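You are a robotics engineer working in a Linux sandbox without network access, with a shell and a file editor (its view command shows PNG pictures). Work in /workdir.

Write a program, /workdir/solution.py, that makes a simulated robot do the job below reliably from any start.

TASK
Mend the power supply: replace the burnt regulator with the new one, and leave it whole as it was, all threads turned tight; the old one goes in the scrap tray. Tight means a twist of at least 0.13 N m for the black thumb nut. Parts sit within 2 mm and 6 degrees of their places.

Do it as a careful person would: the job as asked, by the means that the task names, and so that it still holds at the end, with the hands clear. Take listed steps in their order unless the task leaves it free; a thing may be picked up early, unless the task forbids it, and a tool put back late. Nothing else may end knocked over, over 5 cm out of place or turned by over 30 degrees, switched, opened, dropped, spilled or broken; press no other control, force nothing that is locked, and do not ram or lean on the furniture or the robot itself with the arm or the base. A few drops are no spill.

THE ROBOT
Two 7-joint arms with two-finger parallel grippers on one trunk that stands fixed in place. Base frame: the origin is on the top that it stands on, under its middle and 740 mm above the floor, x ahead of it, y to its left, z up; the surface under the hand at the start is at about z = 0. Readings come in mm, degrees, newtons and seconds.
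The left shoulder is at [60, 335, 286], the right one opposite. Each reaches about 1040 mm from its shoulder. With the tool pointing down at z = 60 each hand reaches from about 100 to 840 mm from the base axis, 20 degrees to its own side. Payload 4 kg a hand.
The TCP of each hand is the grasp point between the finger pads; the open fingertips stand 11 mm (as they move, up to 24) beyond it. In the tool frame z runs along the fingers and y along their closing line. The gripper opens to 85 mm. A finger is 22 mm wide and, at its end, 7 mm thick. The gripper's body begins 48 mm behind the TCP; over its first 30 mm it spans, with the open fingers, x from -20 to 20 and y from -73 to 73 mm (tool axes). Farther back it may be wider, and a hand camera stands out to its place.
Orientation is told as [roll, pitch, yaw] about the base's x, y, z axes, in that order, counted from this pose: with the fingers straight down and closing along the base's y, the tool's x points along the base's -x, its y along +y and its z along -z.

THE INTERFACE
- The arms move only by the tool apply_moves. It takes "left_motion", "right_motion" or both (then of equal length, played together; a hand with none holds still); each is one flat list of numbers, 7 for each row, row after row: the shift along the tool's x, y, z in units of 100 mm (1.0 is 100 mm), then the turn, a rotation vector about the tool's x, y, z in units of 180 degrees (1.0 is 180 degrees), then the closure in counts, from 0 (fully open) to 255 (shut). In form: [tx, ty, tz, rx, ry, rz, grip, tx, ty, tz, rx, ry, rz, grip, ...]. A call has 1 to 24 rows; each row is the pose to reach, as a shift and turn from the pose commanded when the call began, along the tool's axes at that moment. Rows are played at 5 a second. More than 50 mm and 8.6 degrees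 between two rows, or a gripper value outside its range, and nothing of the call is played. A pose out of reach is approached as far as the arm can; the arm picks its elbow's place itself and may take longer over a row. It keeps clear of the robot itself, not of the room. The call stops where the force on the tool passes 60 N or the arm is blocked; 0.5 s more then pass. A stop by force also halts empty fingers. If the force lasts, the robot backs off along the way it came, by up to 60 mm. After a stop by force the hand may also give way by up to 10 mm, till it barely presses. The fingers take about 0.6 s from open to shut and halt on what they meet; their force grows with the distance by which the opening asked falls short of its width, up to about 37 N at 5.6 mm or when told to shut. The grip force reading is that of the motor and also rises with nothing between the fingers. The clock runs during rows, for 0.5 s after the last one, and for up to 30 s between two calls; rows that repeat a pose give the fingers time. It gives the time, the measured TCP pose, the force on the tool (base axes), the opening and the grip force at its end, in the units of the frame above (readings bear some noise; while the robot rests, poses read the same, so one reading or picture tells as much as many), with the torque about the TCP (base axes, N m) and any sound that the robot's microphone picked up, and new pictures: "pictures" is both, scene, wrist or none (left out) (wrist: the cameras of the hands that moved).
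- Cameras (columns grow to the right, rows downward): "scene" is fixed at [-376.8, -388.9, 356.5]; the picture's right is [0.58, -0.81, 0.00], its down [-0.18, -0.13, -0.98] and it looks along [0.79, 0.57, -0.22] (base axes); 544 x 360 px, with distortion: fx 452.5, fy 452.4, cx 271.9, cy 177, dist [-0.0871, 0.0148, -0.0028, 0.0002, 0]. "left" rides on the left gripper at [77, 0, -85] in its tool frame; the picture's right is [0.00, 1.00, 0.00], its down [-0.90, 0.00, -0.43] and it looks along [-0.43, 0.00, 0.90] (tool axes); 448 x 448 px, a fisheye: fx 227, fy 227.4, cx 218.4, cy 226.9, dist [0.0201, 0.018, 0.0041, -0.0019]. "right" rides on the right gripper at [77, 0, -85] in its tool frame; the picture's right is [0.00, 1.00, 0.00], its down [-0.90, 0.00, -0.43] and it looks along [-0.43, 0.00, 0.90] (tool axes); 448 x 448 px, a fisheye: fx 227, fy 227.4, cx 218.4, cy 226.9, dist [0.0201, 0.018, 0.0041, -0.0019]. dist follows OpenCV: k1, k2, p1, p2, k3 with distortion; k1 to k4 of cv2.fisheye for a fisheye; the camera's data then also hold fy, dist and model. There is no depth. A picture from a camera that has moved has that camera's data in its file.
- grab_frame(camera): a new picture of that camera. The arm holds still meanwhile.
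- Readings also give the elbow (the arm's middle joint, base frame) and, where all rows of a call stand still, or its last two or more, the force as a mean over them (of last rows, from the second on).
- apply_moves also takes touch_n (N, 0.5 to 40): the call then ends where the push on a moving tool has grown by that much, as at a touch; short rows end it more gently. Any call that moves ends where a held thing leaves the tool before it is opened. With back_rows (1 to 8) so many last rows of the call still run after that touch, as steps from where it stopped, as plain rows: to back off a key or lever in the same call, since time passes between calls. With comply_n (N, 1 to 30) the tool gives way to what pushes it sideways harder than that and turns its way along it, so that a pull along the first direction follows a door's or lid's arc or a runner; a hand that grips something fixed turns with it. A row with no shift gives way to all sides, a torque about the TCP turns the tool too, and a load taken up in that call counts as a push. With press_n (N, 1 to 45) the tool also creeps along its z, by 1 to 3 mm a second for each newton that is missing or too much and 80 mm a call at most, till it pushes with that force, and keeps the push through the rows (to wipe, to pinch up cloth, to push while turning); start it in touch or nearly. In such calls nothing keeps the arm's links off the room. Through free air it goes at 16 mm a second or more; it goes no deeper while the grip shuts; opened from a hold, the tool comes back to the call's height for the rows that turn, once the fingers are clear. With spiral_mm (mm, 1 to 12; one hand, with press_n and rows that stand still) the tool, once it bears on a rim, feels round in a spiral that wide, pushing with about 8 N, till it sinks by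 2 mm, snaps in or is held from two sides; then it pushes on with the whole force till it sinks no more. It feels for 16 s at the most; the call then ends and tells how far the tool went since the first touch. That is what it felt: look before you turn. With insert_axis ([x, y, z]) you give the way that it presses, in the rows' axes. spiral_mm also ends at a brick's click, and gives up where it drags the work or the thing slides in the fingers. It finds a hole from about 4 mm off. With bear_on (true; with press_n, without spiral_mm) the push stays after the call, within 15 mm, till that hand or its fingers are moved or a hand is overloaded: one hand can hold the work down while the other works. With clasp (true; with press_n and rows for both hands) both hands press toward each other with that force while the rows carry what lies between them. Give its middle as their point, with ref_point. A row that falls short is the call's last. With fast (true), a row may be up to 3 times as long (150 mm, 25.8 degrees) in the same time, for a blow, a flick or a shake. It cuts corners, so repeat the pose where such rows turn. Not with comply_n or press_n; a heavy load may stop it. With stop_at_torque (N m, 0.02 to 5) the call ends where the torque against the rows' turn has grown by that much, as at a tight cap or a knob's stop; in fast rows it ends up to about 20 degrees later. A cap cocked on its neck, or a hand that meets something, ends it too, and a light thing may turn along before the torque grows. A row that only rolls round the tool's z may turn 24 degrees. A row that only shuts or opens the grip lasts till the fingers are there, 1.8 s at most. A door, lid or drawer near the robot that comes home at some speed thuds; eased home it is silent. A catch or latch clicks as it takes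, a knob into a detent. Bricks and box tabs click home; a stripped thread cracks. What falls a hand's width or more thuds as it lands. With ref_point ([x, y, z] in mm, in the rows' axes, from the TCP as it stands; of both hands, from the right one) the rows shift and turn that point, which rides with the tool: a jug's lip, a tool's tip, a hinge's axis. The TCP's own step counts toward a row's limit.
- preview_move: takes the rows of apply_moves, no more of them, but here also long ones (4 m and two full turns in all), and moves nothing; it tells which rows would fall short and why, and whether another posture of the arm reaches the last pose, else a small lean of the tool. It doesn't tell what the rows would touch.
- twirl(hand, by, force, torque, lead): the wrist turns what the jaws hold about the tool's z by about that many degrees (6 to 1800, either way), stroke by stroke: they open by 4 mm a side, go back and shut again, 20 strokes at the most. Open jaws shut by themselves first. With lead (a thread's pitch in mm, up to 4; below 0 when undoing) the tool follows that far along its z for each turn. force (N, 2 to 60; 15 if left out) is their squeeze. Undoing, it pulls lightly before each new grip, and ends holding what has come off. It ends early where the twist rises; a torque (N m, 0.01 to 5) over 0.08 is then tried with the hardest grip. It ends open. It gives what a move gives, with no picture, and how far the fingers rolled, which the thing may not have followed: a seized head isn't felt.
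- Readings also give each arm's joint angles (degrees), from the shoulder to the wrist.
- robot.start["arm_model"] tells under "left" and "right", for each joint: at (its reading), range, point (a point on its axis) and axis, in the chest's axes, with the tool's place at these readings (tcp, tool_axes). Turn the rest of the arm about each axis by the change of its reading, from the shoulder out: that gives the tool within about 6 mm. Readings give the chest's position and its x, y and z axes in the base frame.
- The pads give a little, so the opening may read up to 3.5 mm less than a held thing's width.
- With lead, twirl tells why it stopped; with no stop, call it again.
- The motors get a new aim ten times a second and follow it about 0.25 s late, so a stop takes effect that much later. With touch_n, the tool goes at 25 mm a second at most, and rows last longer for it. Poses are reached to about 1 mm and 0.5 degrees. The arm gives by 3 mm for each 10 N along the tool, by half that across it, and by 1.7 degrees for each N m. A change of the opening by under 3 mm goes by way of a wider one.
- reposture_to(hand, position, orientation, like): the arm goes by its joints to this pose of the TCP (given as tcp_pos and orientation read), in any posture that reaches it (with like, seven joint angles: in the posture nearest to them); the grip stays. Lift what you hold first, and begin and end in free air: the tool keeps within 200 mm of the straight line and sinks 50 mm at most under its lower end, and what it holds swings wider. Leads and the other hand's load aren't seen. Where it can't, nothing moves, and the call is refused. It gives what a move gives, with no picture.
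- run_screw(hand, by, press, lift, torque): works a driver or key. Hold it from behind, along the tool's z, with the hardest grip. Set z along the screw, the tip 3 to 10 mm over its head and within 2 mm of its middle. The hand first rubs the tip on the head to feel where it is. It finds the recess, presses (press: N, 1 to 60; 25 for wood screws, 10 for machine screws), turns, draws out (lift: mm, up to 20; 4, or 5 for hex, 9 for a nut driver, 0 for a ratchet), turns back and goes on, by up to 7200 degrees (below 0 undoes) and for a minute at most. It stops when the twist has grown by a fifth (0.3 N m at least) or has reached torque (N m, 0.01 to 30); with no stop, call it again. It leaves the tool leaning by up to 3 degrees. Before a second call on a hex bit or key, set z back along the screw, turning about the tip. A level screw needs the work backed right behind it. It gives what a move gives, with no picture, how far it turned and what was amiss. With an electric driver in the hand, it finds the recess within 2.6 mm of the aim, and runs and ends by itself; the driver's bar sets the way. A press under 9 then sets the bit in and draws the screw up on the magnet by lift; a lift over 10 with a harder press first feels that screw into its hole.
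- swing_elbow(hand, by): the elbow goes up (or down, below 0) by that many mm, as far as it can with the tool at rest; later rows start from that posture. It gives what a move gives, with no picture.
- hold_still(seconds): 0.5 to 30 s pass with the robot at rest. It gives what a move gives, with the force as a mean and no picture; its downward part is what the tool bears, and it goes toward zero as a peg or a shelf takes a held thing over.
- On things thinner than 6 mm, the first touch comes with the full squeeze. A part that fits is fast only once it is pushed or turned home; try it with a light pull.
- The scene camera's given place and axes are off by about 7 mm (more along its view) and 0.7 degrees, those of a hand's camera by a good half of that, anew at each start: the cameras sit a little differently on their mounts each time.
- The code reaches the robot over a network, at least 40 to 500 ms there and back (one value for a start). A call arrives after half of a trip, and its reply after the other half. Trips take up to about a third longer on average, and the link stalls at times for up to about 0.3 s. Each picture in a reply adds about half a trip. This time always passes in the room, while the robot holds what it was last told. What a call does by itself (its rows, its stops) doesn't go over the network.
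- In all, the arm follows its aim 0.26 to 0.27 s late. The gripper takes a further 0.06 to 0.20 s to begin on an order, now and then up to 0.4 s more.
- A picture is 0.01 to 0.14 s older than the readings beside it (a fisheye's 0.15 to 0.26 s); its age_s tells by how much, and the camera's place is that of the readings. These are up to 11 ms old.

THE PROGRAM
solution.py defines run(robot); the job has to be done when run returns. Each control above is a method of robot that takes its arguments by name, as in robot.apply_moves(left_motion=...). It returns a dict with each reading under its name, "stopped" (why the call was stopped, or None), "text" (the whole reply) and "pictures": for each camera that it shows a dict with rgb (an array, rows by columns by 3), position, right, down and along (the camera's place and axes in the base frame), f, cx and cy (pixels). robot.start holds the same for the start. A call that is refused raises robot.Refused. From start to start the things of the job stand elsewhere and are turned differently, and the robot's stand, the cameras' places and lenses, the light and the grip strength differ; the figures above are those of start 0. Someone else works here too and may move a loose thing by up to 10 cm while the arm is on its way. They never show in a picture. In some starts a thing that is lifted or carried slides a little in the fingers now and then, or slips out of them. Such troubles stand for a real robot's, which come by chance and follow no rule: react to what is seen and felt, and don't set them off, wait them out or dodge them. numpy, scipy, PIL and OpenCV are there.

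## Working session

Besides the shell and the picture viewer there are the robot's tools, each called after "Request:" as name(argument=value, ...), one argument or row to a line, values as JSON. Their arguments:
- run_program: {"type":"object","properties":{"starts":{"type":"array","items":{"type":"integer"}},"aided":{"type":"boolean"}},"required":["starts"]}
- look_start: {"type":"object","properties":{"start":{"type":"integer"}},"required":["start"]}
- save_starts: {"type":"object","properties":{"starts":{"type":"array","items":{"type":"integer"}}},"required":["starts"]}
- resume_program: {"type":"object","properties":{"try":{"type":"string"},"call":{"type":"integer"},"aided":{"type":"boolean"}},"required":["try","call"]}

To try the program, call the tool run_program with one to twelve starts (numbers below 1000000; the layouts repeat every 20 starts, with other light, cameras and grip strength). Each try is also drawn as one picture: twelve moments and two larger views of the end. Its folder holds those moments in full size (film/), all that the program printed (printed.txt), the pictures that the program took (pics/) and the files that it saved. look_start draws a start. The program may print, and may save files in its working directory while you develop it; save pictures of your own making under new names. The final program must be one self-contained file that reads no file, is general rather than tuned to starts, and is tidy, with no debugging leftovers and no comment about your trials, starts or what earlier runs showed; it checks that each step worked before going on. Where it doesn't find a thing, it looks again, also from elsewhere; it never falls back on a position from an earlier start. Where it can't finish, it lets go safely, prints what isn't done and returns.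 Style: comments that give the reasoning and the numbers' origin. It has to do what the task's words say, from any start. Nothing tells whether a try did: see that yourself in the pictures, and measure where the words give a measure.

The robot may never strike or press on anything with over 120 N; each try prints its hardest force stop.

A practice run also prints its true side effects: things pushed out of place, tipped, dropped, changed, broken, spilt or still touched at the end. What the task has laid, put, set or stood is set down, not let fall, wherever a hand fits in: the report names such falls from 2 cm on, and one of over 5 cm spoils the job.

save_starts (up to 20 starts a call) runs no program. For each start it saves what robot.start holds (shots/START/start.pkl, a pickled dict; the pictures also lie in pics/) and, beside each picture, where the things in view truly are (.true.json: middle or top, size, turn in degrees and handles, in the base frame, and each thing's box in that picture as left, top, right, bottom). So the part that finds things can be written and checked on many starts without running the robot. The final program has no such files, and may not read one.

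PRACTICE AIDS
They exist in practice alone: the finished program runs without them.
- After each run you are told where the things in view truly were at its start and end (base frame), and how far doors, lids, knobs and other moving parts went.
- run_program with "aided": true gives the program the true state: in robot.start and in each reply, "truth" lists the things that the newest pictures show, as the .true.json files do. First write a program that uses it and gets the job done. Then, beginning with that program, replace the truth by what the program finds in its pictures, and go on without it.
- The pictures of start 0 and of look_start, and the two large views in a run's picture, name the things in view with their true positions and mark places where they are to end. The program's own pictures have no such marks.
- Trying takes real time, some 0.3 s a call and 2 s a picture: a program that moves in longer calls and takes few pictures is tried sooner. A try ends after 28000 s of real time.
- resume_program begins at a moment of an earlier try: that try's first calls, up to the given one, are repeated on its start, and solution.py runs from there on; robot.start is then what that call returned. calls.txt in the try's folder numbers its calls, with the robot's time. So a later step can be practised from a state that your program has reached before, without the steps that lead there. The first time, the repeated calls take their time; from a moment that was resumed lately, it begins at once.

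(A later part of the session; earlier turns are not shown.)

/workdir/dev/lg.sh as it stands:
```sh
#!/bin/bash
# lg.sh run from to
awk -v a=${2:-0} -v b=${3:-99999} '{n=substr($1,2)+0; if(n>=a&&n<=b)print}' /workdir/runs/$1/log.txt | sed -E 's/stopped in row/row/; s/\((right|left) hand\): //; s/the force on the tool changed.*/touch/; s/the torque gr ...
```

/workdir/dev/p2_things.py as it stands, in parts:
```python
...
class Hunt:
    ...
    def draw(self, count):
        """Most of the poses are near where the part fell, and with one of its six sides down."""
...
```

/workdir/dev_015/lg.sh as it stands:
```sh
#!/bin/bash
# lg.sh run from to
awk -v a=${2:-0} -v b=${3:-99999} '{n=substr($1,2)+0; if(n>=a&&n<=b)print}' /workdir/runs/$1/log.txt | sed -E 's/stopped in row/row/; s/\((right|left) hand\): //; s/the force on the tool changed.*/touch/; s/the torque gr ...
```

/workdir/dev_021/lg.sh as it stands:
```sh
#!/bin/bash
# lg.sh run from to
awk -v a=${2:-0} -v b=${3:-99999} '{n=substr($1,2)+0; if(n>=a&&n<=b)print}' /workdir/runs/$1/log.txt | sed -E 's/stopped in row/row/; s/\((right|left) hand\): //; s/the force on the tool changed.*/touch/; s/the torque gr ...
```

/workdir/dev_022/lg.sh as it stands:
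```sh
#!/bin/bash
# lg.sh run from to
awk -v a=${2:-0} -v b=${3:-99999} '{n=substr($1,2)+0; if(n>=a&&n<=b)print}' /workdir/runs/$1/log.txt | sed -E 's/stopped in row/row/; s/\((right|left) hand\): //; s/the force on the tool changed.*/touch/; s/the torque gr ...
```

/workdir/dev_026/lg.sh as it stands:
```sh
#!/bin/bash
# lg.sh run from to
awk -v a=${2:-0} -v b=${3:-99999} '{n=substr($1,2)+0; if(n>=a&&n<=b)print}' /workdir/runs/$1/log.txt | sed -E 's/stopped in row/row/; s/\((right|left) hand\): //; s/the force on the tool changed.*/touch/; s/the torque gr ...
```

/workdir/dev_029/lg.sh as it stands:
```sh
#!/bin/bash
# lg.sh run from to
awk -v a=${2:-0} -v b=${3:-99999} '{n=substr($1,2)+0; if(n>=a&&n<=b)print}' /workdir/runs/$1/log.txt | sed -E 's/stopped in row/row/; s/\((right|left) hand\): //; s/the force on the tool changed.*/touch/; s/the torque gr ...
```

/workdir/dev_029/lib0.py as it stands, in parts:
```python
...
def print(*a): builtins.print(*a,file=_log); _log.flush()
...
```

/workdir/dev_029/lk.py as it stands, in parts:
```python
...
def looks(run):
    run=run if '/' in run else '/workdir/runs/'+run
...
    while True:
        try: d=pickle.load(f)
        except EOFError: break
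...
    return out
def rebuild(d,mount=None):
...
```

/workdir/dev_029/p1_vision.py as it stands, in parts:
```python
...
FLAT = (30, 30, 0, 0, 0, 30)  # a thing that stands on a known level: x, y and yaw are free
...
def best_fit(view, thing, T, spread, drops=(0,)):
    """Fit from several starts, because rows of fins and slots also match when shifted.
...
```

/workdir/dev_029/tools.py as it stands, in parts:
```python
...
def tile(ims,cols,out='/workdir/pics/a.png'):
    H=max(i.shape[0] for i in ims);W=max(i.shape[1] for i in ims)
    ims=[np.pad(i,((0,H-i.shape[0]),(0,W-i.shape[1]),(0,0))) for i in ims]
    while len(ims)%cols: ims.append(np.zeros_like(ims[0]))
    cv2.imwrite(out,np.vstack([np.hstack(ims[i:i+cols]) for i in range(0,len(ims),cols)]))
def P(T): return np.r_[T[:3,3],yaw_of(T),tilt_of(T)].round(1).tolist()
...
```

```bash
cd /workdir/dev; cat p1_vision.py
```

```text
# --------------------------------------------------------------------------
# Poses: 4x4 matrices, mm and degrees
# --------------------------------------------------------------------------

TOOL_DOWN = np.diag([-1.0, 1.0, -1.0])  # tool axes at roll = pitch = yaw = 0


def pose(xyz=(0, 0, 0), yaw=0.0):
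    """An upright frame at xyz, turned by yaw about the vertical."""
    c, s = np.cos(np.radians(yaw)), np.sin(np.radians(yaw))
    return np.array([[c, -s, 0, xyz[0]], [s, c, 0, xyz[1]], [0, 0, 1, xyz[2]], [0, 0, 0, 1.0]])


def twist(v):
    """The pose for a shift v[:3] and a rotation vector v[3:]."""
    T = np.eye(4)
    T[:3, :3] = cv2.Rodrigues(np.radians(np.asarray(v[3:], float)))[0]
    T[:3, 3] = v[:3]
    return T


def untwist(T):
    return np.r_[T[:3, 3], Rotation.from_matrix(T[:3, :3]).as_rotvec(degrees=True)]


def inv(T):
    out = np.eye(4)
    out[:3, :3] = T[:3, :3].T
    out[:3, 3] = -T[:3, :3].T @ T[:3, 3]
    return out


def apply(T, points):
    return np.asarray(points, float) @ T[:3, :3].T + T[:3, 3]


def pitched(angle):
    return twist((0, 0, 0, 0, angle, 0))


def raised(T, dz):
    return pose((0, 0, dz)) @ T


def yaw_of(T):
    """Heading of a part or of the tool, taken from its y axis (both have it level)."""
    return float(np.degrees(np.arctan2(-T[0, 1], T[1, 1])))


def tilt_of(T):
    return float(np.degrees(np.arccos(np.clip(T[2, 2], -1, 1))))


def leans(tool):
    return tilt_of(tool) < 165


def wrap(angle):
    return (angle + 180.0) % 360.0 - 180.0


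def upright(T, z=0.0):
    """A thing at T, stood level at height z."""
    return pose((T[0, 3], T[1, 3], z), yaw_of(T))


def apart(A, B):
    """The level distance between two poses."""
    return float(np.linalg.norm(A[:2, 3] - B[:2, 3]))


def tool_pose(xyz, yaw):
    """The tool pointing straight down."""
    T = pose(xyz, yaw)
    T[:3, :3] = T[:3, :3] @ TOOL_DOWN
    return T


def tip_reach(gap):
    """How far the fingertips stand beyond the TCP (measured by touching the table)."""
    return float(np.interp(gap, [0, 11, 25, 38.5, 52, 65, 85], [23.9, 24.3, 23.9, 22.7, 20.5, 17.7, 10.9]))


# --------------------------------------------------------------------------
# Shapes: what a camera can see of a thing
# --------------------------------------------------------------------------

UP, DOWN, OUT = (0.0, 0.0, 1.0), (0.0, 0.0, -1.0), None  # OUT stands for a side face's own normal
TOP, SIDE, BOTTOM = (UP, OUT), (OUT, OUT), (OUT, DOWN)  # the faces that meet at a level edge


class Shape:
    """Points along a thing's edges, and solid blocks that hide what lies behind them.

    Each point has the edge's direction, the normals of the faces to its left and right, and a
    shade: +1 if the left is the brighter side, -1 if the darker, 0 if that depends on the
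    background. An edge shows if either face looks at the camera. A rounded or all-black one shows
    only as a skyline, when just one does; its shade is then that of the thing itself.
    """

    def __init__(self):
        self.table = np.zeros((0, 14))
        self.blocks = np.zeros((0, 2, 3))

    def _add(self, points, along, faces, shade, skyline):
        columns = [np.broadcast_to(column, points.shape) for column in (points, along, *faces)]
        self.table = np.vstack([self.table, np.hstack(columns + [np.tile((shade, skyline), (len(points), 1))])])

    def line(self, a, b, faces=(UP, UP), shade=0, skyline=False, margin=2.0, step=3.0):
        a, b = np.array(a, float), np.array(b, float)
        length = np.linalg.norm(b - a)
        at = np.linspace(margin, length - margin, max(2, round((length - 2 * margin) / step) + 1))
        self._add(a + np.outer(at, b - a) / length, (b - a) / length, faces, shade, skyline)

    def rectangle(self, half_x, half_y, z, faces, **more):
        """Four level edges of a box, counter-clockwise."""
        corners = [(half_x, -half_y, z), (half_x, half_y, z), (-half_x, half_y, z), (-half_x, -half_y, z)]
        for i, out in enumerate([(1, 0, 0), (0, 1, 0), (-1, 0, 0), (0, -1, 0)]):
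            self.line(corners[i], corners[(i + 1) % 4], [face or out for face in faces], **more)

    def uprights(self, half_x, half_y, z0, z1, **more):
        """The four upright edges of a box, as skylines."""
        for x in (-1, 1):
            for y in (-1, 1):
                corner = (x * half_x, y * half_y)
                self.line((*corner, z0), (*corner, z1), [(x, 0, 0), (0, y, 0)], skyline=True, **more)

    def circle(self, x, y, z, radius, faces=(UP, UP), shade=0, skyline=False):
        """A level circle, counter-clockwise."""
        at = np.linspace(0, 2 * np.pi, max(8, round(np.pi * radius)), endpoint=False)
        out = np.stack([np.cos(at), np.sin(at), 0 * at], 1)
        self._add((x, y, z) + radius * out, np.cross(UP, out), [face or out for face in faces], shade, skyline)

    def flank(self, radius, z0, z1):
        """The two straight skylines of a cylinder, from whichever side it is seen."""
        outs = [pose(yaw=yaw)[:3, 0] for yaw in range(0, 361, 15)]
        for a, b in zip(outs, outs[1:]):
            self.line(radius * b + (0, 0, z0), radius * b + (0, 0, z1), (a, b), skyline=True)

    def block(self, half_x, half_y, z0, z1, x=0.0, y=0.0):
        self.blocks = np.vstack([self.blocks, [[[x - half_x, y - half_y, z0], [x + half_x, y + half_y, z1]]]])

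    def holds(self, points):
        """Whether any of the points is in a block, or within a millimetre of one."""
        return any(np.all((points > low - 1) & (points < high + 1), -1).any() for low, high in self.blocks)

    def join(self, other, offset):
        self.table = np.vstack([self.table, other.table + np.r_[offset, np.zeros(11)]])
        self.blocks = np.vstack([self.blocks, other.blocks + offset])


def facing(table, eye):
    """Which of a shape's edge points are turned to an eye (or to each of several), and their shades."""
    to_eye = eye[..., None, :] - table[:, :3]
    to_eye /= np.linalg.norm(to_eye, axis=-1, keepdims=True)
    along, left, right = (np.einsum("...ij,ij->...i", to_eye, table[:, i:i + 3]) for i in (3, 6, 9))
    left, right, skyline = left > 0.12, right > 0.12, table[:, 13] > 0  # under 7 degrees, a face is too thin
    shown = np.where(skyline, left ^ right, left | right) & (np.abs(along) < 0.88)  # seen end on, an edge is a dot
    return shown, np.where(skyline & right, -1, 1) * table[:, 12]


def hand_shape(gap):
    """The gripper as blocks in the tool frame: pads, the links behind them, and the body."""
    shape, tip = Shape(), tip_reach(gap)
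    for side in (-1, 1):
        shape.block(12.5, 8, tip - 45, tip + 1, y=side * (gap / 2 + 7))
        shape.block(14, 25, tip - 70, tip - 40, y=side * (gap / 2 + 24))
        shape.block(21, 25, -100, tip - 50, y=side * (gap / 2 + 22))
    shape.block(22, 50, -100, tip - 60 - 0.3 * (85 - gap))
    return shape


# --------------------------------------------------------------------------
# Pictures and fitting shapes to them
# --------------------------------------------------------------------------

class View:
    """One picture of a hand's fisheye camera.

    mount is the camera's calibrated correction of its given place, shared by all its pictures.
    hiders maps the hand and the things on the table to (shape, pose): they can hide an edge.
    mat is the colour of the bench mat to this camera, against which all tints are judged.
    """

    def __init__(self, picture, mount, hiders, mat=None):
        self.rgb = picture["rgb"].astype(np.float32)
        self.given = np.eye(4)
        axes = np.array([picture["right"], picture["down"], picture["along"]], float).T
        self.given[:3, :3] = Rotation.from_matrix(axes).as_matrix()
        self.given[:3, 3] = picture["position"]
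        self.focal = np.array([picture["f"], picture["fy"]], float)
        self.centre = np.array([picture["cx"], picture["cy"]], float)
        self.dist = np.array(picture["dist"], float)
        self.mount, self.hiders = mount, hiders
        self.mat = self._commonest_green() if mat is None else mat

    def _commonest_green(self):
        rgb = self.rgb.reshape(-1, 3)
        return np.median(rgb[(rgb[:, 1] > 1.15 * rgb[:, 0]) & (rgb[:, 1] > rgb[:, 2]) & (rgb[:, 1] > 50)], axis=0)

    def camera(self):
        return self.given @ twist(self.mount)

    def pixels(self, points):
        """Pixels of points in the camera's frame (OpenCV's fisheye model)."""
        r = np.hypot(points[..., 0], points[..., 1]) + 1e-9
        angle = np.minimum(np.arctan2(r, points[..., 2]), 1.5)
        k, a2 = self.dist, angle * angle
        bent = angle * (1 + a2 * (k[0] + a2 * (k[1] + a2 * (k[2] + a2 * k[3]))))
        return points[..., :2] * (bent / r)[..., None] * self.focal + self.centre

    def project(self, points):
        return self.pixels(apply(inv(self.camera()), points))

    def sees(self, points, but=None, also=()):
        """Which base-frame points lie in the lens's round image and behind no hider (but one)."""
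        px = self.project(points)
        seen = np.all((px > 6) & (px < np.array(self.rgb.shape[1::-1]) - 7), -1)
        seen &= np.linalg.norm(px - self.centre, axis=-1) < 1.08 * self.focal[0]
        eye = self.camera()[:3, 3]
        for shape, T in [hider for key, hider in self.hiders.items() if key is not but] + list(also):
            start = apply(inv(T), eye)
            ray = (apply(inv(T), points[seen]) - start + 1e-9).T.copy()
            hidden = np.zeros(ray.shape[1], bool)
            for low, high in shape.blocks:
                a, b = (low - start)[:, None] / ray, (high - start)[:, None] / ray
                enter, leave = np.minimum(a, b).max(0), np.maximum(a, b).min(0)
                hidden |= (enter < leave) & (leave > 0) & (enter < 0.99)
            seen[seen] = ~hidden
        return seen

    def colours(self, px):
        flat = np.float32(px).reshape(-1, 1, 2)
        rgb = [cv2.remap(self.rgb, some, None, cv2.INTER_CUBIC, borderMode=cv2.BORDER_REPLICATE)
               for some in np.array_split(flat, len(flat) // 30000 + 1)]  # remap's own limit
        return np.concatenate(rgb).reshape(px.shape[:-1] + (3,))

    def has_tint(self, points, tint):
        """Which points show a tint. Log ratios to the mat cancel the camera's gain and cast.

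        Grey things have about 0.4 more red against green than the mat, and the tray has 2 more.
        Shadow dims the mat by up to 0.9. The blue cover counts as dark, like its slots and handle.
        """
        ratio = np.log((np.maximum(self.colours(self.project(points)), 0) + 6) / (self.mat + 6))
        light = ratio[..., 1]
        red, blue = ratio[..., 0] - light, ratio[..., 2] - light
        mat = (np.hypot(red, blue) < 0.19) & (light > -1.0)
        return {
            "mat": mat,
            "solid": ~mat,
            "green": red < 0.15,
            "red": red > 0.95,
            "pale": (red > 0.19) & (red < 0.8) & (light > -0.55),
            "dark": ~mat & (red < 0.95) & ((light < -0.55) | (blue > red + 0.15)),
        }[tint]

    def edge_distances(self, things):
        """For each of eight directions, how far each pixel is from a colour step that way
        (of a tenth or more) that none of the known things accounts for."""
        smooth = cv2.GaussianBlur(np.log(self.rgb + 25), None, 0.7)
        dx, dy = (np.int16(500 * cv2.Sobel(smooth, -1, *order)) for order in ((1, 0), (0, 1)))
        edge = cv2.Canny(dx, dy, 100, 200, L2gradient=True)
        doubled = np.angle(((dx + 1j * dy) ** 2).sum(2), deg=True)  # so that opposite steps count as alike
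        for thing in things:
            table = self.visible_edges(thing, thing.pose)
            dashes = self.project(apply(thing.pose, table[:, None, :3] + table[:, None, 3:6] * [[-2], [2]]))
            cv2.polylines(edge, np.int32(np.round(dashes)), False, 0, thickness=2)
        return np.stack([ndimage.distance_transform_edt((edge == 0) | (np.abs(wrap(doubled - way)) > 45))
                         for way in range(0, 360, 45)])

    def visible_edges(self, thing, T):
        shown, shade = facing(thing.shape.table, apply(inv(T), self.camera()[:3, 3]))
        table = np.c_[thing.shape.table[:, :6], shade][shown]
        return table[self.sees(apply(T, table[:, :3]), but=thing, also=[(thing.shape, T)])]


class Edges:
    """For each visible edge point of a thing, the picture's colour steps within reach px of it."""

    KEEP = 4  # candidates for each point

    def __init__(self, view, thing, T, reach):
        table = view.visible_edges(thing, T)
        self.view, self.points = view, table[:, :3]
        self.px = view.project(apply(T, self.points))
        along = view.project(apply(T, self.points + 0.2 * table[:, 3:6])) - self.px
        along /= np.linalg.norm(along, axis=1, keepdims=True) + 1e-9
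        self.normal = np.stack([along[:, 1], -along[:, 0]], 1)  # to the edge's left
        # The shapes are true to about 0.6 mm, which close by is more than the picture's 0.9 px.
        distance = np.linalg.norm(T[:3, 3] + (0, 0, thing.size[2] / 2) - view.camera()[:3, 3])
        self.slack = max(0.9, 0.6 * view.focal[0] / distance)
        self.offset = self.strength = np.zeros((0, self.KEEP))
        if not len(table):
            return
        at = np.arange(-reach - 1.5, reach + 1.6, 0.5)
        across = self.px[:, None] + at[None, :, None] * self.normal[:, None]
        profile = sum(view.colours(across + k * along[:, None]) for k in (-1, 0, 1)) / 3
        step = profile[:, 2:] - profile[:, :-2]
        size = np.linalg.norm(step, axis=2)
        size[step.sum(2) * table[:, 6:] < 0] = 0
        left, mid, right = size[:, :-2], size[:, 1:-1], size[:, 2:]
        # Steps are weighed against the brightness around them, so that shadow does not hide them.
        contrast = mid / (profile[:, 2:-2].mean(2) + 25)
        contrast[(mid < left) | (mid <= right) | (contrast < 0.05)] = 0
        exact = at[2:-2] + 0.25 * (left - right) / np.minimum(left - 2 * mid + right, -1e-6)
        best = np.argsort(-contrast, axis=1)[:, :self.KEEP]
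        self.offset = np.take_along_axis(exact, best, 1)
        self.strength = np.minimum(np.take_along_axis(contrast, best, 1) / 0.25, 1)

    def place(self, T, camera):
        """Where the points fall along their normals if the thing is at T."""
        return ((self.view.pixels(apply(inv(camera) @ T, self.points)) - self.px) * self.normal).sum(1)

    def match(self, placed, scale):
        """Each point's miss against its likeliest candidate, and a robust weight for it."""
        miss = self.offset - placed[:, None]
        weight = self.strength / (1 + (miss / scale) ** 2) ** 2
        best = weight.argmax(1)[:, None]
        return np.take_along_axis(miss, best, 1)[:, 0], np.take_along_axis(weight, best, 1)[:, 0]


# A fitted pose; the share of the visible edge points that lie on a clear colour step; their number;
# and their mean weight, which tells near misses from hits.
Fit = namedtuple("Fit", "pose score count closeness")

FLAT = (30, 30, 0, 0, 0, 30)  # a thing that stands on a known level: x, y and yaw are free
ROUGH = (30, 30, 6, 1, 1, 30)  # the same, to a camera whose place is not calibrated yet
SLID = (0, 0, 6, 0, 0, 0)
FREE = (3, 3, 3, 10, 10, 10)
MOUNT_SPREAD = (4, 4, 4, 0.5, 0.5, 0.5)  # a little over the stated error of a hand camera's place


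def fit(views, thing, T, spread=FLAT, reaches=(5, 2.5), calibrate=False):
    """Move a thing's shape from the pose T until its edges lie on the pictures' colour steps.

    spread tells how far the thing may plausibly be from T, along and about its own axes (0 holds
    that axis). With calibrate, the camera's mount is fitted too, and changed in place.
    """
    mount = views[0].mount
    spread = np.r_[spread, MOUNT_SPREAD if calibrate else np.zeros(6)]
    free = np.flatnonzero(spread)
    x = np.r_[np.zeros(6), mount]

    def placed(x):
        at, on_hand = T @ twist(x[:6]), twist(x[6:])
        return [e.place(at, e.view.given @ on_hand) for e in edges]

    for reach in reaches:
        edges = [Edges(view, thing, T @ twist(x[:6]), reach) for view in views]
        now = placed(x)
        nudged = [np.concatenate(placed(x + 0.01 * np.eye(12)[i])) for i in free]
        slopes = (np.stack(nudged, 1) - np.concatenate(now)[:, None]) / 0.01
        for scale in np.geomspace(0.8 * reach, 0.2 * reach + 0.2, 6):
            miss, weight = map(np.concatenate, zip(*[e.match(p, scale) for e, p in zip(edges, now)]))
            normal = slopes.T @ (slopes * weight[:, None]) + np.diag(spread[free] ** -2.0)
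            x[free] += np.linalg.solve(normal, slopes.T @ (weight * miss) - x[free] / spread[free] ** 2)
            now = placed(x)
        mount[:] = x[6:]
    weight = np.concatenate([e.match(p, e.slack)[1] for e, p in zip(edges, now)])
    enough = max(len(weight), 30)
    return Fit(T @ twist(x[:6]), (weight > 0.3).sum() / enough, len(weight), weight.sum() / enough)


def best_fit(view, thing, T, spread, drops=(0,)):
    """Fit from several starts, because rows of fins and slots also match when shifted.
    Of fits that are about as good, the one nearest to T wins."""
    shifts = [(0, 0)] + [(-4, 0), (4, 0)] * (spread[0] > 1) + [(0, -4), (0, 4)] * (spread[1] > 1)
    starts = [T @ pose((*shift, -drop)) for drop in drops for shift in shifts]
    best = max((fit([view], thing, start, spread) for start in starts),
               key=lambda found: found.score - 0.01 * np.linalg.norm(untwist(inv(T) @ found.pose)))
    return fit([view], thing, best.pose, spread, reaches=(2.5,))
```

```bash
cd /workdir/dev; cat z_debug.py; cat tools.py
```

```text
# ======================= development only =======================
import builtins, pickle, time, os, traceback
_log=open('log.txt','w'); _elb=open('elbow.txt','w'); _S=dict(n=0,t=0,truth=[],pic=None,t0=time.time(),base=0)
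def log(*a): builtins.print(f"[{_S['n']} {_S['t']:.0f}]",*a,file=_log); _log.flush()
def print(*a): builtins.print(f"[{_S['n']}]",*a); log('PRINT',*a)
def P(T): return None if T is None else ' '.join(f'{v:.1f}' for v in np.r_[T[:3,3],yaw_of(T),tilt_of(T)])
class Spy:
    def __init__(s,r): s._r=r; s.start=r.start; s.Refused=r.Refused
    def __getattr__(s,name):
        f=getattr(s._r,name)
        def g(**k):
            _S['n']+=1
            if name=='apply_moves' and _S.get('inject'):
                r=_S['inject'](s,k)
                if r: return r
            try: r=f(**k)
            except s.Refused as e: log('REFUSED',name,e); raise
            _S['t']=r.get('t',_S['t'])
            if name=='grab_frame': _S['truth']=r.get('truth',[])
            if name=='preview_move' and 'every row' not in r['text']: log('  preview',r['text'][:170])
            if name in("apply_moves","reposture_to"):
                sd=k.get('hand') or ('left' if 'left_motion' in k else 'right'); builtins.print(_S['n'],name[0],sd[0],*r[sd+'_tcp_pos'],*r[sd+'_orientation'],*r[sd+'_elbow'],*r[sd+'_joint angles'],file=_elb); _elb.flush()
            if name=="reposture_to": log("  REPOSTURE",r[sd+'_elbow'],r[sd+'_joint angles'],r['stopped'])
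            if name=='apply_moves':
                side='left' if 'left_motion' in k else 'right'; o={a:b for a,b in k.items() if not a.endswith('motion')}
                extra=[l for l in r['text'].split('\n') if not l.startswith(('left','right','chest','t:','stopped'))]
                if r['stopped'] or extra or 'spiral_mm' in o or 'stop_at_torque' in o:
                    log('  move',o,r[side+'_tcp_pos'],r[side+'_orientation'],'F',r[side+'_ft_force'],'T',r[side+'_torque'],'gap',r[side+'_finger_gap'],(r['stopped'] or '')[:75],*extra)
            return r
        return g
_NAMES={'power supply':'power supply case','new regulator':'regulator','cover':'supply cover','fan':'cooling fan','first nut':'black thumb nut','second nut':'black thumb nut'}
def tru(thing,T):
    c=[t for t in _S['truth'] if t['name']==_NAMES.get(thing.name,thing.name) and 'centre' in t]
    if not c or T is None: return ''
    t=min(c,key=lambda t:np.hypot(*(T[:2,3]-t['centre'][:2]))); xy=np.array(t['centre'][:2])
    if thing.name=='power supply': xy=xy+6*np.array([-np.sin(np.radians(t['yaw'])),np.cos(np.radians(t['yaw']))])
    return f"TRUE {xy.round(1)} z{t['foot_top_z'][0]} y{t['yaw']} t{t['tilt']}"
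def _wrap(cls,name,after):
    f=getattr(cls,name)
    def g(s,*a,**k):
        r=f(s,*a,**k); after(s,r,*a,**k); return r
    setattr(cls,name,g)
_bf=best_fit; _fit=fit
def fit(*a,**k):
    r=_fit(*a,**k); _S['raw']=r; return r
def best_fit(*a,**k):
    r=_bf(*a,**k); _S['fit']=r; return r
_wrap(Job,'track',lambda s,r,v,t: t.pose is not None and not t.lost and log(' track',t.name,r,f"{_S['fit'].score:.2f}" if 'fit' in _S else '',P(t.pose),tru(t,t.pose)))
_sp=Job.spot
def _spot(s,v,t):
    before=t.pose; r=_sp(s,v,t)
    if not r or before is None or apart(before,t.pose)>8: log(' spot',t.name,r,P(t.pose),tru(t,t.pose))
    return r
Job.spot=_spot
_wrap(Job,'measure',lambda s,r,v,*a: log(' measure',s.arm.part.name,f"{_S['fit'].score:.2f}",'held',s.arm.held[:3,3].round(1),P(s.arm.tool@s.arm.held),tru(s.arm.part,s.arm.tool@s.arm.held)))
_wrap(Job,'calibrate',lambda s,r,t: log(' calibrated',s.arm.side,s.arm.mount.round(2),P(t.pose),[round(fit([v],t,t.pose,reaches=(2,)).score,2) for v in r]))
_wrap(Job,'free_spot',lambda s,r,g: log(' free_spot',P(r)))
_wrap(Job,'take_hold',lambda s,r,p,g: log(' hold',p.name,s.arm.side,P(s.arm.tool),'turn',round(s.arm.turn_at(s.arm.tool)),'held',s.arm.held[:3,3].round(1),'gap',s.arm.gap,'F',s.arm.reading('ft_force')))
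_wrap(Job,'longest_stroke',lambda s,r,n: log(' stroke',r))
_wrap(Job,'check_nut',lambda s,r,n: log(' check_nut'))
_wrap(Arm,'pull',lambda s,r,d: log('  pull',round(r,1),s.reading('tcp_pos'),s.reading('ft_force')))
_wrap(Arm,'park',lambda s,r: log(' parked',s.side))
def _tr(part):
    return ' | '.join(f"{t['centre']} t{t['tilt']} y{t['yaw']}" for t in _S['truth'] if t['name']==_NAMES.get(part.name,part.name) and 'centre' in t)
def _mid(p,T): return apply(T,(0,0,p.size[2]/2)).round(1)
_wrap(Hunt,'result',lambda s,r: log(' hunt',s.part.name,len(s.views),r and f"{r.score:.2f} n{r.count} {_mid(s.part,r.pose)} t{tilt_of(r.pose):.0f}",'TRUE',_tr(s.part)))
_wrap(Job,'note',lambda s,r,v,p,T: log(' note',p.name,'askew' if p.lost else 'standing',P(p.pose)))
def _G(g,T):
    t=T@g.pose; return f"w{g.width} plain {g.plain} rest {tilt_of(g.rest):.0f} tool {P(t)} z-of-x {t[2,0]:.2f} z-of-y {t[2,1]:.2f}"
_wrap(Job,'choose_grip',lambda s,r,p,g: log(' grip',p.name,s.arm.side,_G(r,s.pose_of(p))))
_wrap(Job,'sits',lambda s,r,v,p,**k: log(' sits',p.name,r,P(s.case.pose),f"{_S['raw'].score:.2f}",untwist(inv(s.case.seat_of(p))@_S['raw'].pose).round(1),tru(p,s.case.seat_of(p))))
_lk=Job.look
def _look(s):
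    v=_lk(s); a=s.arm
    with open('looks.pkl','ab') as f: pickle.dump(dict(n=_S['n'],side=a.side,tool=a.tool,gap=a.gap,mount=a.mount.copy(),mat=a.mat,part=a.part and a.part.name,held=a.held,calibrated=a.calibrated,
        things={t.name:(t.pose,getattr(t,'seated',None),t.lost) for t in (s.case,s.tray,*s.parts)},truth=_S['truth']),f)
    return v
Job.look=_look
def _dump(job,name):
    r=job.robot; job.robot=None
    for a in job.arms: a.robot=None; rep=a.reply; a.reply={k:v for k,v in rep.items() if k!='pictures'}
    def flat(o): return {k:v for k,v in o.__dict__.items() if k not in('shape','parts','part')}
    d=dict(n=_S['n'],arms=[{**flat(a),'grip':a.grip and tuple(a.grip)} for a in job.arms],part=[job.parts.index(a.part) if a.part else None for a in job.arms],arm=job.arms.index(job.arm) if job.arm else None,
           things=[flat(t) for t in (job.case,job.tray,*job.parts)],bare=np.packbits(job.bench.bare))
    pickle.dump(d,open(name,'wb')); job.robot=r
    for a in job.arms: a.robot=r
def _load(job,name):
    d=pickle.load(open(name,'rb')); _S['n']=d['n']
    for a,x,p in zip(job.arms,d['arms'],d['part']):
        a.__dict__.update(x); a.grip=a.grip and Grip(*a.grip); a.robot=job.robot; a.part=None if p is None else job.parts[p]
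    job.arm=job.arms[d['arm']]
    for t,x in zip((job.case,job.tray,*job.parts),d['things']): t.__dict__.update(x)
    job.case.rebuild(); job.bench.bare=np.unpackbits(d['bare'])[:job.bench.bare.size].reshape(job.bench.bare.shape).astype(bool)
_steps=Job.steps
def steps(s):
    all_=list(_steps(s))
    _S['job']=s
    if RESUME: _load(s,RESUME[0])
    out=[]
    for i,(name,f,a) in enumerate(all_):
        if (RESUME and i<RESUME[1]) or i>LAST: continue
        def g(*a,i=i,name=name,f=f):
            log(f'STEP {i}',name,f'real {time.time()-_S["t0"]:.0f}'); _dump(s,f'state_{_S["n"]}_{i}.pkl'); return (HOOK.get(i) or f)(*((s,) if HOOK.get(i) else ()),*a)
        out.append((name,g,a))
    return out
Job.steps=steps
def plan_drop(mode,value):
    """let go when the load passes a height over its seat / a distance from its seat / after a time"""
    def inject(spy,k):
        job=_S['job']; a=job.arm; key=a.side+'_motion'
        if not a.part or key not in k or 'press_n' in k or a.opening: return
        rows=np.reshape(k[key],(-1,7)); Ts=[a.aim@a.held]+[a.aim@twist(r[:6]*ROW_UNITS)@a.held for r in rows]; seat=job.case.seat_of(a.part)
        q=[(T[2,3] if apart(T,seat)<6 else np.nan) if mode=='height' else apart(T,seat) for T in Ts]
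        if mode=='rows':
            q=_S.get('rows',0)+np.arange(len(rows)+1); _S['rows']=q[-1]
        hit=[i for i in range(len(rows)) if (q[i]-value)*(q[i+1]-value)<0]
        if not hit: return
        i=hit[0]; rows=rows[:i+3].copy(); rows[max(i-1,0)+1 if i else 0:,6]=round((85-a.grip.width-12)*3); _S['inject']=None
        spy._r.apply_moves(**{key:[float(x) for x in rows.ravel()]}); _S['n']+=1
        r=spy._r.apply_moves(**{key:[0,0,0,0,0,0,255]}); _S['t']=r['t']; log('DROPPED',a.part.name,mode,round(value),P(Ts[i+1]))
        return {**r,'stopped':'the held thing left the tool'}
    _S['inject']=inject; _S['rows']=0
RESUME=None; LAST=99; HOOK={}
_run=run
def run(robot):
    try: _run(Spy(robot))
    except Exception: log(traceback.format_exc()); raise
    log('END real',round(time.time()-_S['t0']))
import sys,glob,json,os
exec(''.join(open(f).read() for f in sorted(glob.glob('/workdir/dev/p[0-4]_*.py'))))
from geo import load, ortho
CAM=np.eye(4); CAM[:3,:3]=np.array([[0,1,0],[-0.9027,0,-0.4302],[-0.4302,0,0.9027]]).T; CAM[:3,3]=[77,0,-85]
def mkview(f,mount,gap=85,things=(),mat=None):
    p=load(f); v=View(p,np.array(mount,float),{},mat); v.tool=v.given@inv(CAM); v.hiders={'hand':(hand_shape(gap),v.tool),**{t:(t.shape,t.pose) for t in things}}; v.name=f; return v
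def draw(v,items,sc=3,crop=None,size=200):
    im=cv2.resize((255*(v.rgb[:,:,::-1]/255)**0.7).astype(np.uint8),None,fx=sc,fy=sc,interpolation=cv2.INTER_CUBIC)
    for thing,T in items:
        e=Edges(v,thing,T,2.5); miss,w=e.match(np.zeros(len(e.px)),1.0)
        for p,m,ww in zip(e.px,miss,w):
            cv2.circle(im,tuple(int(round(c)) for c in (p+0.5)*sc-0.5),1,(0,255,0) if abs(m)<0.8 and ww>0.3 else (0,0,255),-1)
    if crop is None:
        c=np.clip(v.project(items[0][1][:3,3]),size/2,448-size/2).astype(int); crop=(c[0]-size//2,c[1]-size//2,c[0]+size//2,c[1]+size//2)
    return im[crop[1]*sc:crop[3]*sc,crop[0]*sc:crop[2]*sc]
def tile(ims,cols,out='/workdir/pics/a.png'):
    H=max(i.shape[0] for i in ims);W=max(i.shape[1] for i in ims)
    ims=[np.pad(i,((0,H-i.shape[0]),(0,W-i.shape[1]),(0,0))) for i in ims]
    while len(ims)%cols: ims.append(np.zeros_like(ims[0]))
    cv2.imwrite(out,np.vstack([np.hstack(ims[i:i+cols]) for i in range(0,len(ims),cols)]))
def P(T): return np.r_[T[:3,3],yaw_of(T),tilt_of(T)].round(1).tolist()
np.set_printoptions(suppress=True,linewidth=170)
```

```bash
cd /workdir/dev; export OMP_NUM_THREADS=1; cat hunts.py | head -40; ls ../runs/030_start169/pics | grep png | tr '\n' ' ' | cut -c1-1500
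```

```text
from fall import *
from t10 import show
def hunts(pat):
    out=[]
    for run in sorted(glob.glob('/workdir/runs/'+pat)):
        L=looks(run)
        for l in open(run+'/log.txt'):
            m=re.match(r'\[(\d+) \d+\]  hunt (.*?) (\d) ([\d.]+) n(\d+) \[(.*?)\] t(\d+)',l)
            if not m: continue
            n=int(m[1]); ds=[L[k] for k in L if k<=n][-int(m[3]):]; name=m[2]; mid=np.array(m[6].split(),float)
            c=[t for d in ds for t in d['truth'] if t['name']==NAMES.get(name,name) and 'centre' in t]
            t=min(c,key=lambda t:np.linalg.norm(mid-t['centre'])) if c else None
            if t and not (out and out[-1]['true'] and out[-1]['true']['centre']==t['centre'] and out[-1]['run']==os.path.basename(run) and '102' in run):
                out.append(dict(run=os.path.basename(run),n=n,name=name,ds=ds,true=t,mid=mid,score=float(m[4]),tilt=int(m[7])))
    return out
if __name__=='__main__':
    A=hunts(sys.argv[1]); ims=[]
    for i,a in enumerate(A): print(i,a['run'],a['n'],a['name'],len(a['ds']),a['true']['centre'],a['true']['tilt'],'|',a['score'],a['tilt'],round(np.linalg.norm(a['mid']-a['true']['centre'])))
    for i in map(int,sys.argv[2:]):
        a=A[i]
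        for d in a['ds']:
            job,v=rebuild(d); im,M=crop(v,a['true']['centre'],max(job.by[a['name']].size)*1.3+3,190); cv2.putText(im,str(i),(5,15),0,0.5,(0,255,255),1); ims.append(im)
        ims+=[0*ims[0]]*(-len(ims)%4)
    if ims: tile(ims,8)
000_left.png 000_right.png 000_scene.png 011_right.png 017_right.png 023_right.png 028_right.png 036_right.png 040_right.png 138_right.png 145_right.png 154_right.png 157_right.png 242_right.png 249_right.png 254_right.png 257_right.png 267_right.png 273_right.png 279_right.png 282_right.png 294_right.png 301_right.png 306_right.png 309_right.png 319_right.png 325_right.png 330_right.png 333_right.png 349_right.png 354_right.png 359_right.png 365_right.png 371_right.png 374_right.png 385_right.png 392_right.png 397_right.png 400_right.png 406_right.png 417_left.png 424_left.png 429_left.png 434_left.png 438_left.png 442_left.png 456_left.png 461_left.png 466_left.png 472_left.png 487_left.png 493_left.png 498_left.png 501_left.png 514_left.png 518_left.png 525_left.png 529_left.png 534_left.png 537_left.png 551_left.png 556_left.png 561_left.png 566_left.png 571_left.png 575_left.png 589_left.png 592_left.png 596_left.png 600_left.png 605_left.png 608_left.png 621_left.png 625_left.png 632_left.png 636_left.png 641_left.png 644_left.png 650_left.png 653_left.png 666_left.png 671_left.png 677_left.png 681_left.png 686_left.png 691_left.png 696_left.png 701_left.png 708_left.png 713_left.png 718_left.png 723_left.png 728_left.png 732_left.png 745_left.png 749_left.png 807_left.png 812_left.png 818_left.png 824_left.png 830_left.png 837_left.png 843_left.png 849_left.png 855_left.png 861_left.png 867_left.png 873_left.png 880_left.png 886_left.png 892_left.png 898_left.png 904_l
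```

```bash
cd /workdir/dev; export OMP_NUM_THREADS=1; cat fall.py | head -50
```

```text
from lk import *
import re
def landings(pat='017_*'):
    out=[]
    for run in sorted(glob.glob('/workdir/runs/'+pat)):
        L=looks(run)
        for l in open(run+'/log.txt'):
            m=re.match(r'\[(\d+) \d+\] LANDED (.*?) (radius|height|\w+) rel',l)
            if not m: continue
            n=int(m[1]); ds=[L[k] for k in L if k<=n][-3:]; name=m[2]
            ds=[d for d in ds if d['things'][name][2]]
            c=[t for t in ds[-1]['truth'] if t['name']==NAMES.get(name,name) and 'centre' in t]
            if 'nut' in name and len(c)==2:
                job,v=rebuild(ds[-1]); o=next(x for x in job.nuts if x.name!=name); oT=job.pose_of(o); c.sort(key=lambda t:-np.hypot(*(oT[:2,3]-t['centre'][:2])))
            out.append(dict(run=os.path.basename(run),n=n,name=name,ds=ds,true=c[0]))
    return out
def crop(v,p,half,out=300):
    c=v.project(np.array(p,float)); r=half*227/np.linalg.norm(v.camera()[:3,3]-p); s=out/(2*r)
    M=np.array([[s,0,out/2-s*c[0]],[0,s,out/2-s*c[1]]])
    return cv2.warpAffine((255*(v.rgb[:,:,::-1]/255)**0.6).astype(np.uint8),M,(out,out),flags=cv2.INTER_CUBIC),M
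if __name__=='__main__':
    A=landings(); ims=[]
    for i,a in enumerate(A): print(i,a['run'],a['n'],a['name'],len(a['ds']),a['true']['centre'],a['true']['tilt'])
    for i in map(int,sys.argv[1:]):
        a=A[i]
        for d in a['ds']:
            job,v=rebuild(d); im,M=crop(v,a['true']['centre'],max(job.by[a['name']].size)*1.5+5,250); cv2.putText(im,str(i),(5,15),0,0.5,(0,255,255),1); ims.append(im)
        ims+=[0*ims[0]]*(-len(ims)%3)
    if ims: tile(ims,6)
```

```bash
cd /workdir/dev; export OMP_NUM_THREADS=1; cat lk.py; cat > t_169.py <<'E'
from lk import *
L=looks('/workdir/runs/030_start169')
ims=[]
for n in (573,613,628,690,750,755,761,767):
    d=L[n]; job,v=rebuild(d); c=job.case
    f=best_fit(v,c,c.pose,FLAT); print(n,round(f.score,2),f.count,P(f.pose),P(v.given),v.mount.round(1))
    ims.append(draw(v,[(c,f.pose)],sc=2,crop=(84,60,364,340)))
tile(ims,4)
E
python3 t_169.py
```

```text
from tools import *
import pickle
from ds import picmap
class FakeRobot:
    start={f'{s}_{k}':v for s in('left','right') for k,v in dict(tcp_pos=[0,0,0],orientation=[0,0,0],finger_gap=85).items()}
NAMES={'power supply':'power supply case','new regulator':'regulator','cover':'supply cover','fan':'cooling fan','first nut':'black thumb nut','second nut':'black thumb nut'}
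def looks(run):
    run=run if '/' in run else '/workdir/runs/'+run
    out={}; f=open(run+'/looks.pkl','rb'); pm=picmap(run); files=iter([pm[k] for k in sorted(pm)])
    while True:
        try: d=pickle.load(f)
        except EOFError: break
        d['file']=next(files); d['run']=os.path.basename(run); out[d['n']]=d
    return out
def rebuild(d,mount=None):
    job=Job(FakeRobot()); a=job.arm=next(a for a in job.arms if a.side==d['side'])
    a.tool,a.gap,a.mount,a.mat,a.held,a.calibrated=d['tool'],d['gap'],np.array(d['mount'] if mount is None else mount,float),d['mat'],d['held'],d['calibrated']
    job.by={t.name:t for t in (job.case,job.tray,*job.parts)}
    for n,(p,s,l) in d['things'].items():
        t=job.by[n]; t.pose=p; t.lost=l
        if s is not None: t.seated=s
    a.part=job.by[d['part']] if d['part'] else None
    if a.part: a.grip=(getattr(a.part,'plain_grips',None) or a.part.grips)()[0]
    job.case.rebuild(); return job,job.view(a,load(d['file']))
def truth(d,name,near=None):
    c=[t for t in d['truth'] if t['name']==NAMES.get(name,name) and 'centre' in t]
    if not c: return None
    t=c[0] if near is None else min(c,key=lambda t:np.hypot(*(near[:2,3]-t['centre'][:2])))
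    T=pose((*t['centre'][:2],t['foot_top_z'][0]),t['yaw'])
    return T@pose((0,6,0)) if name=='power supply' else T
573 0.49 207 [301.8, -51.9, 0.0, 11.1, 0.0] [224.1, -66.9, 210.8, -79.2, 154.7] [-0.   1.9 11.1  0.3  0.1  0. ]
613 0.73 415 [300.7, -51.3, 0.0, 11.1, 0.0] [300.5, -58.8, 301.1, 11.1, 154.5] [-0.   1.9 11.1  0.3  0.1  0. ]
628 0.21 407 [300.9, -51.9, 0.0, 10.8, 0.0] [316.9, -126.3, 243.4, 10.6, 154.8] [-0.   1.9 11.1  0.3  0.1  0. ]
690 0.51 218 [303.2, -52.9, 0.0, 11.3, 0.0] [369.5, 33.5, 246.3, 168.0, 154.1] [-0.   1.9 11.1  0.3  0.1  0. ]
750 0.45 260 [302.2, -52.2, 0.0, 11.1, 0.0] [394.0, -105.3, 242.5, 34.2, 154.9] [-0.   1.9 11.1  0.3  0.1  0. ]
755 0.62 303 [301.5, -51.9, 0.0, 11.1, 0.0] [254.3, -115.5, 304.7, -37.9, 154.4] [-0.   1.9 11.1  0.3  0.1  0. ]
761 0.43 263 [302.1, -52.1, 0.0, 12.0, 0.0] [368.9, 34.6, 243.8, 168.1, 154.5] [-0.   1.9 11.1  0.3  0.1  0. ]
767 0.61 303 [301.9, -52.3, 0.0, 11.3, 0.0] [254.6, -113.5, 304.9, -37.9, 154.4] [-0.   1.9 11.1  0.3  0.1  0. ]
```

```bash
cd /workdir/dev; ./lg.sh 030_start169 340 480 | cut -c1-190; grep -h calibrated ../runs/0{2[2-9],30}_start*/log.txt | cut -c1-150 | awk '{print}' | wc -l
```

```text
[342 531]  track scrap tray True 0.83 14.0 159.5 0.0 90.6 0.0 TRUE [ 16. 160.] z0.0 y90.0 t0
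[342 531]  measure burnt regulator 0.98 held [ 1.2 -0.7 28.5] 12.6 153.7 137.3 93.4 0.2 TRUE [ 13. 153.] z136.0 y93.0 t0
[344 539]   move {'touch_n': 4} [15.7, 158.3, 33.9] [-0.2, 0.5, -86.7] F [0.6, -0.1, 0.5] T [0.0, -0.02, 0.0] gap 36.0 row 8 touch
[348 543]  track burnt regulator True 1.00 14.5 159.2 4.0 93.1 0.0 TRUE [ 16. 159.] z4.0 y93.0 t0
[348 543] STEP 7 fit the new regulator real 766
[349 543]  grip new regulator right w36 plain True rest 0 tool 68.1 -82.5 29.7 164.4 180.0 z-of-x 0.00 z-of-y 0.00
[353 549]  track new regulator True 1.00 69.6 -79.9 0.0 -16.1 0.0 TRUE [ 71. -80.] z0.0 y-17.0 t0
[356 555]  track new regulator False 0.00 69.6 -79.9 0.0 -16.1 0.0 TRUE [ 118. -161.] z0.0 y-23.0 t0
[356 555] PRINT Trying again: the new regulator has moved.
[356 555] STEP 7 fit the new regulator real 781
[357 555]  grip new regulator right w36 plain True rest 0 tool 69.6 -79.9 29.7 163.9 180.0 z-of-x 0.00 z-of-y 0.00
[362 560]  track new regulator False 0.00 69.6 -79.9 0.0 -16.1 0.0 TRUE [ 118. -161.] z0.0 y-23.0 t0
[362 560]  spot new regulator True 118.2 -160.7 0.0 -22.2 0.0 TRUE [ 118. -161.] z0.0 y-23.0 t0
[362 560] PRINT Trying again: the new regulator was not where it was last seen.
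[362 560] STEP 7 fit the new regulator real 787
[365 569]  parked right
[366 569]  grip new regulator left w36 plain True rest 0 tool 118.2 -160.7 29.7 157.8 180.0 z-of-x 0.00 z-of-y 0.00
[372 579]  track new regulator True 1.00 111.8 -159.1 0.0 -22.4 0.0 TRUE [ 118. -161.] z0.0 y-23.0 t0
[375 585]   REPOSTURE [96.3, 145.3, 661.5] [80.9, 26.5, -3.6, 79.0, 1.7, 74.4, 118.9] None
[379 589]  track new regulator True 0.94 115.2 -166.8 0.0 -21.8 0.0 TRUE [ 118. -161.] z0.0 y-23.0 t0
[379 589]  spot new regulator True 115.2 -166.8 0.0 -21.8 0.0 TRUE [ 118. -161.] z0.0 y-23.0 t0
[384 593]  track new regulator True 0.89 122.0 -164.1 0.0 -22.2 0.0 TRUE [ 118. -161.] z0.0 y-23.0 t0
[389 598]  track new regulator True 0.88 121.3 -158.1 0.0 -21.8 0.0 TRUE [ 118. -161.] z0.0 y-23.0 t0
[389 598]  calibrated left [-0.05  1.89 11.07  0.27  0.12  0.04] 117.9 -161.2 0.0 -22.1 0.0 [np.float64(1.0), np.float64(1.0), np.float64(0.89), np.float64(0.9)]
[393 602]  track new regulator True 1.00 118.1 -161.2 0.0 -21.7 0.0 TRUE [ 118. -161.] z0.0 y-23.0 t0
[396 608]  track new regulator True 0.89 118.1 -161.4 0.0 -21.7 0.0 TRUE [ 118. -161.] z0.0 y-23.0 t0
[399 612]  hold new regulator left 117.6 -162.1 30.9 158.4 179.8 turn 62 held [ 0.3  0.  30.9] gap 36.1 F [0.0, 0.5, 0.0]
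[404 620] DROPPED new regulator rows 22 300.9 -51.8 135.0 10.9 0.0
[404 620] PRINT Trying again: the new regulator slipped out.
[425 641]  hunt new regulator 4 0.94 n306 [303.8 -50.2  59.5] t0 TRUE [304.0, -50.0, 60.0] t0 y7.0
[425 641]  sits new regulator False 300.9 -51.8 0.0 10.9 0.0 0.38 [ 1.4  0.1  0.   0.   0.  -0.1] TRUE [304. -50.] z53.0 y7.0 t0
[425 641]  note new regulator askew 303.8 -50.2 52.5 7.4 0.0
[426 641]  grip new regulator left w36 plain True rest 0 tool 303.8 -50.2 82.2 -172.6 180.0 z-of-x 0.00 z-of-y 0.00
[433 670]  hold new regulator left 304.0 -49.9 83.1 -172.4 179.7 turn 65 held [-0.4  0.  30.6] gap 35.9 F [0.2, -0.5, 1.4]
[435 673]  free_spot 156.0 -136.0 0.0 -150.0 0.0
[439 679]  measure new regulator 0.90 held [-1.1  0.3 32.9] 156.2 -135.8 133.3 -150.3 0.1 TRUE [ 155. -137.] z136.0 y-150.0 t0
[441 688]   move {'touch_n': 4} [154.7, -135.5, 30.4] [0.0, 0.3, 30.2] F [1.3, 0.2, 0.1] T [0.04, 0.02, 0.01] gap 35.9 row 9 touch
[445 691]  track new regulator True 1.00 154.1 -135.7 0.0 -149.4 0.0 TRUE [ 155. -135.] z0.0 y-150.0 t0
[445 691] STEP 7 fit the new regulator real 950
[446 691]  grip new regulator left w36 plain True rest 0 tool 154.1 -135.7 29.7 30.6 180.0 z-of-x 0.00 z-of-y 0.00
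[450 694]  track new regulator True 1.00 154.3 -135.7 0.0 -148.7 0.0 TRUE [ 155. -135.] z0.0 y-150.0 t0
[453 700]  track new regulator True 0.78 154.6 -135.4 0.0 -149.2 0.0 TRUE [ 155. -135.] z0.0 y-150.0 t0
[457 704]  hold new regulator left 154.3 -136.4 30.6 30.7 179.7 turn -71 held [-1.   0.  30.6] gap 36.2 F [0.0, -0.5, -0.2]
[465 715]  track power supply True 0.73 300.5 -52.3 0.0 11.0 0.0 TRUE [302.  -52.1] z0.0 y10.0 t0
[465 715]  measure new regulator 0.73 held [-3.2 -0.2 33.8] 299.7 -52.3 131.1 11.2 0.1 TRUE [302. -52.] z134.0 y11.0 t0
[469 721]  track power supply False 0.46 300.5 -52.3 0.0 11.0 0.0 TRUE [302.  -52.1] z0.0 y10.0 t0
[469 721]  measure new regulator 0.98 held [-2.9  0.2 33.1] 298.6 -51.7 65.0 11.3 0.1 TRUE [300. -51.] z68.0 y11.0 t0
[474 727]   move {'touch_n': 4} [302.5, -51.8, 78.4] [0.1, 0.2, -168.9] F [0.0, -0.6, 0.3] T [-0.03, 0.04, -0.03] gap 36.2 row 7 touch
[476 728]  measure new regulator 0.89 held [-2.9  0.2 33.1] 299.8 -52.5 45.3 11.2 0.1 TRUE [302. -52.] z48.0 y11.0 t0
[480 731]  sits new regulator True 301.8 -52.1 0.0 11.1 0.0 1.00 [-0.3 -0.   0.   0.   0.   0.2] TRUE [302. -52.] z48.0 y11.0 t0
[480 731] STEP 8 fit the heat sink real 1002
95
```

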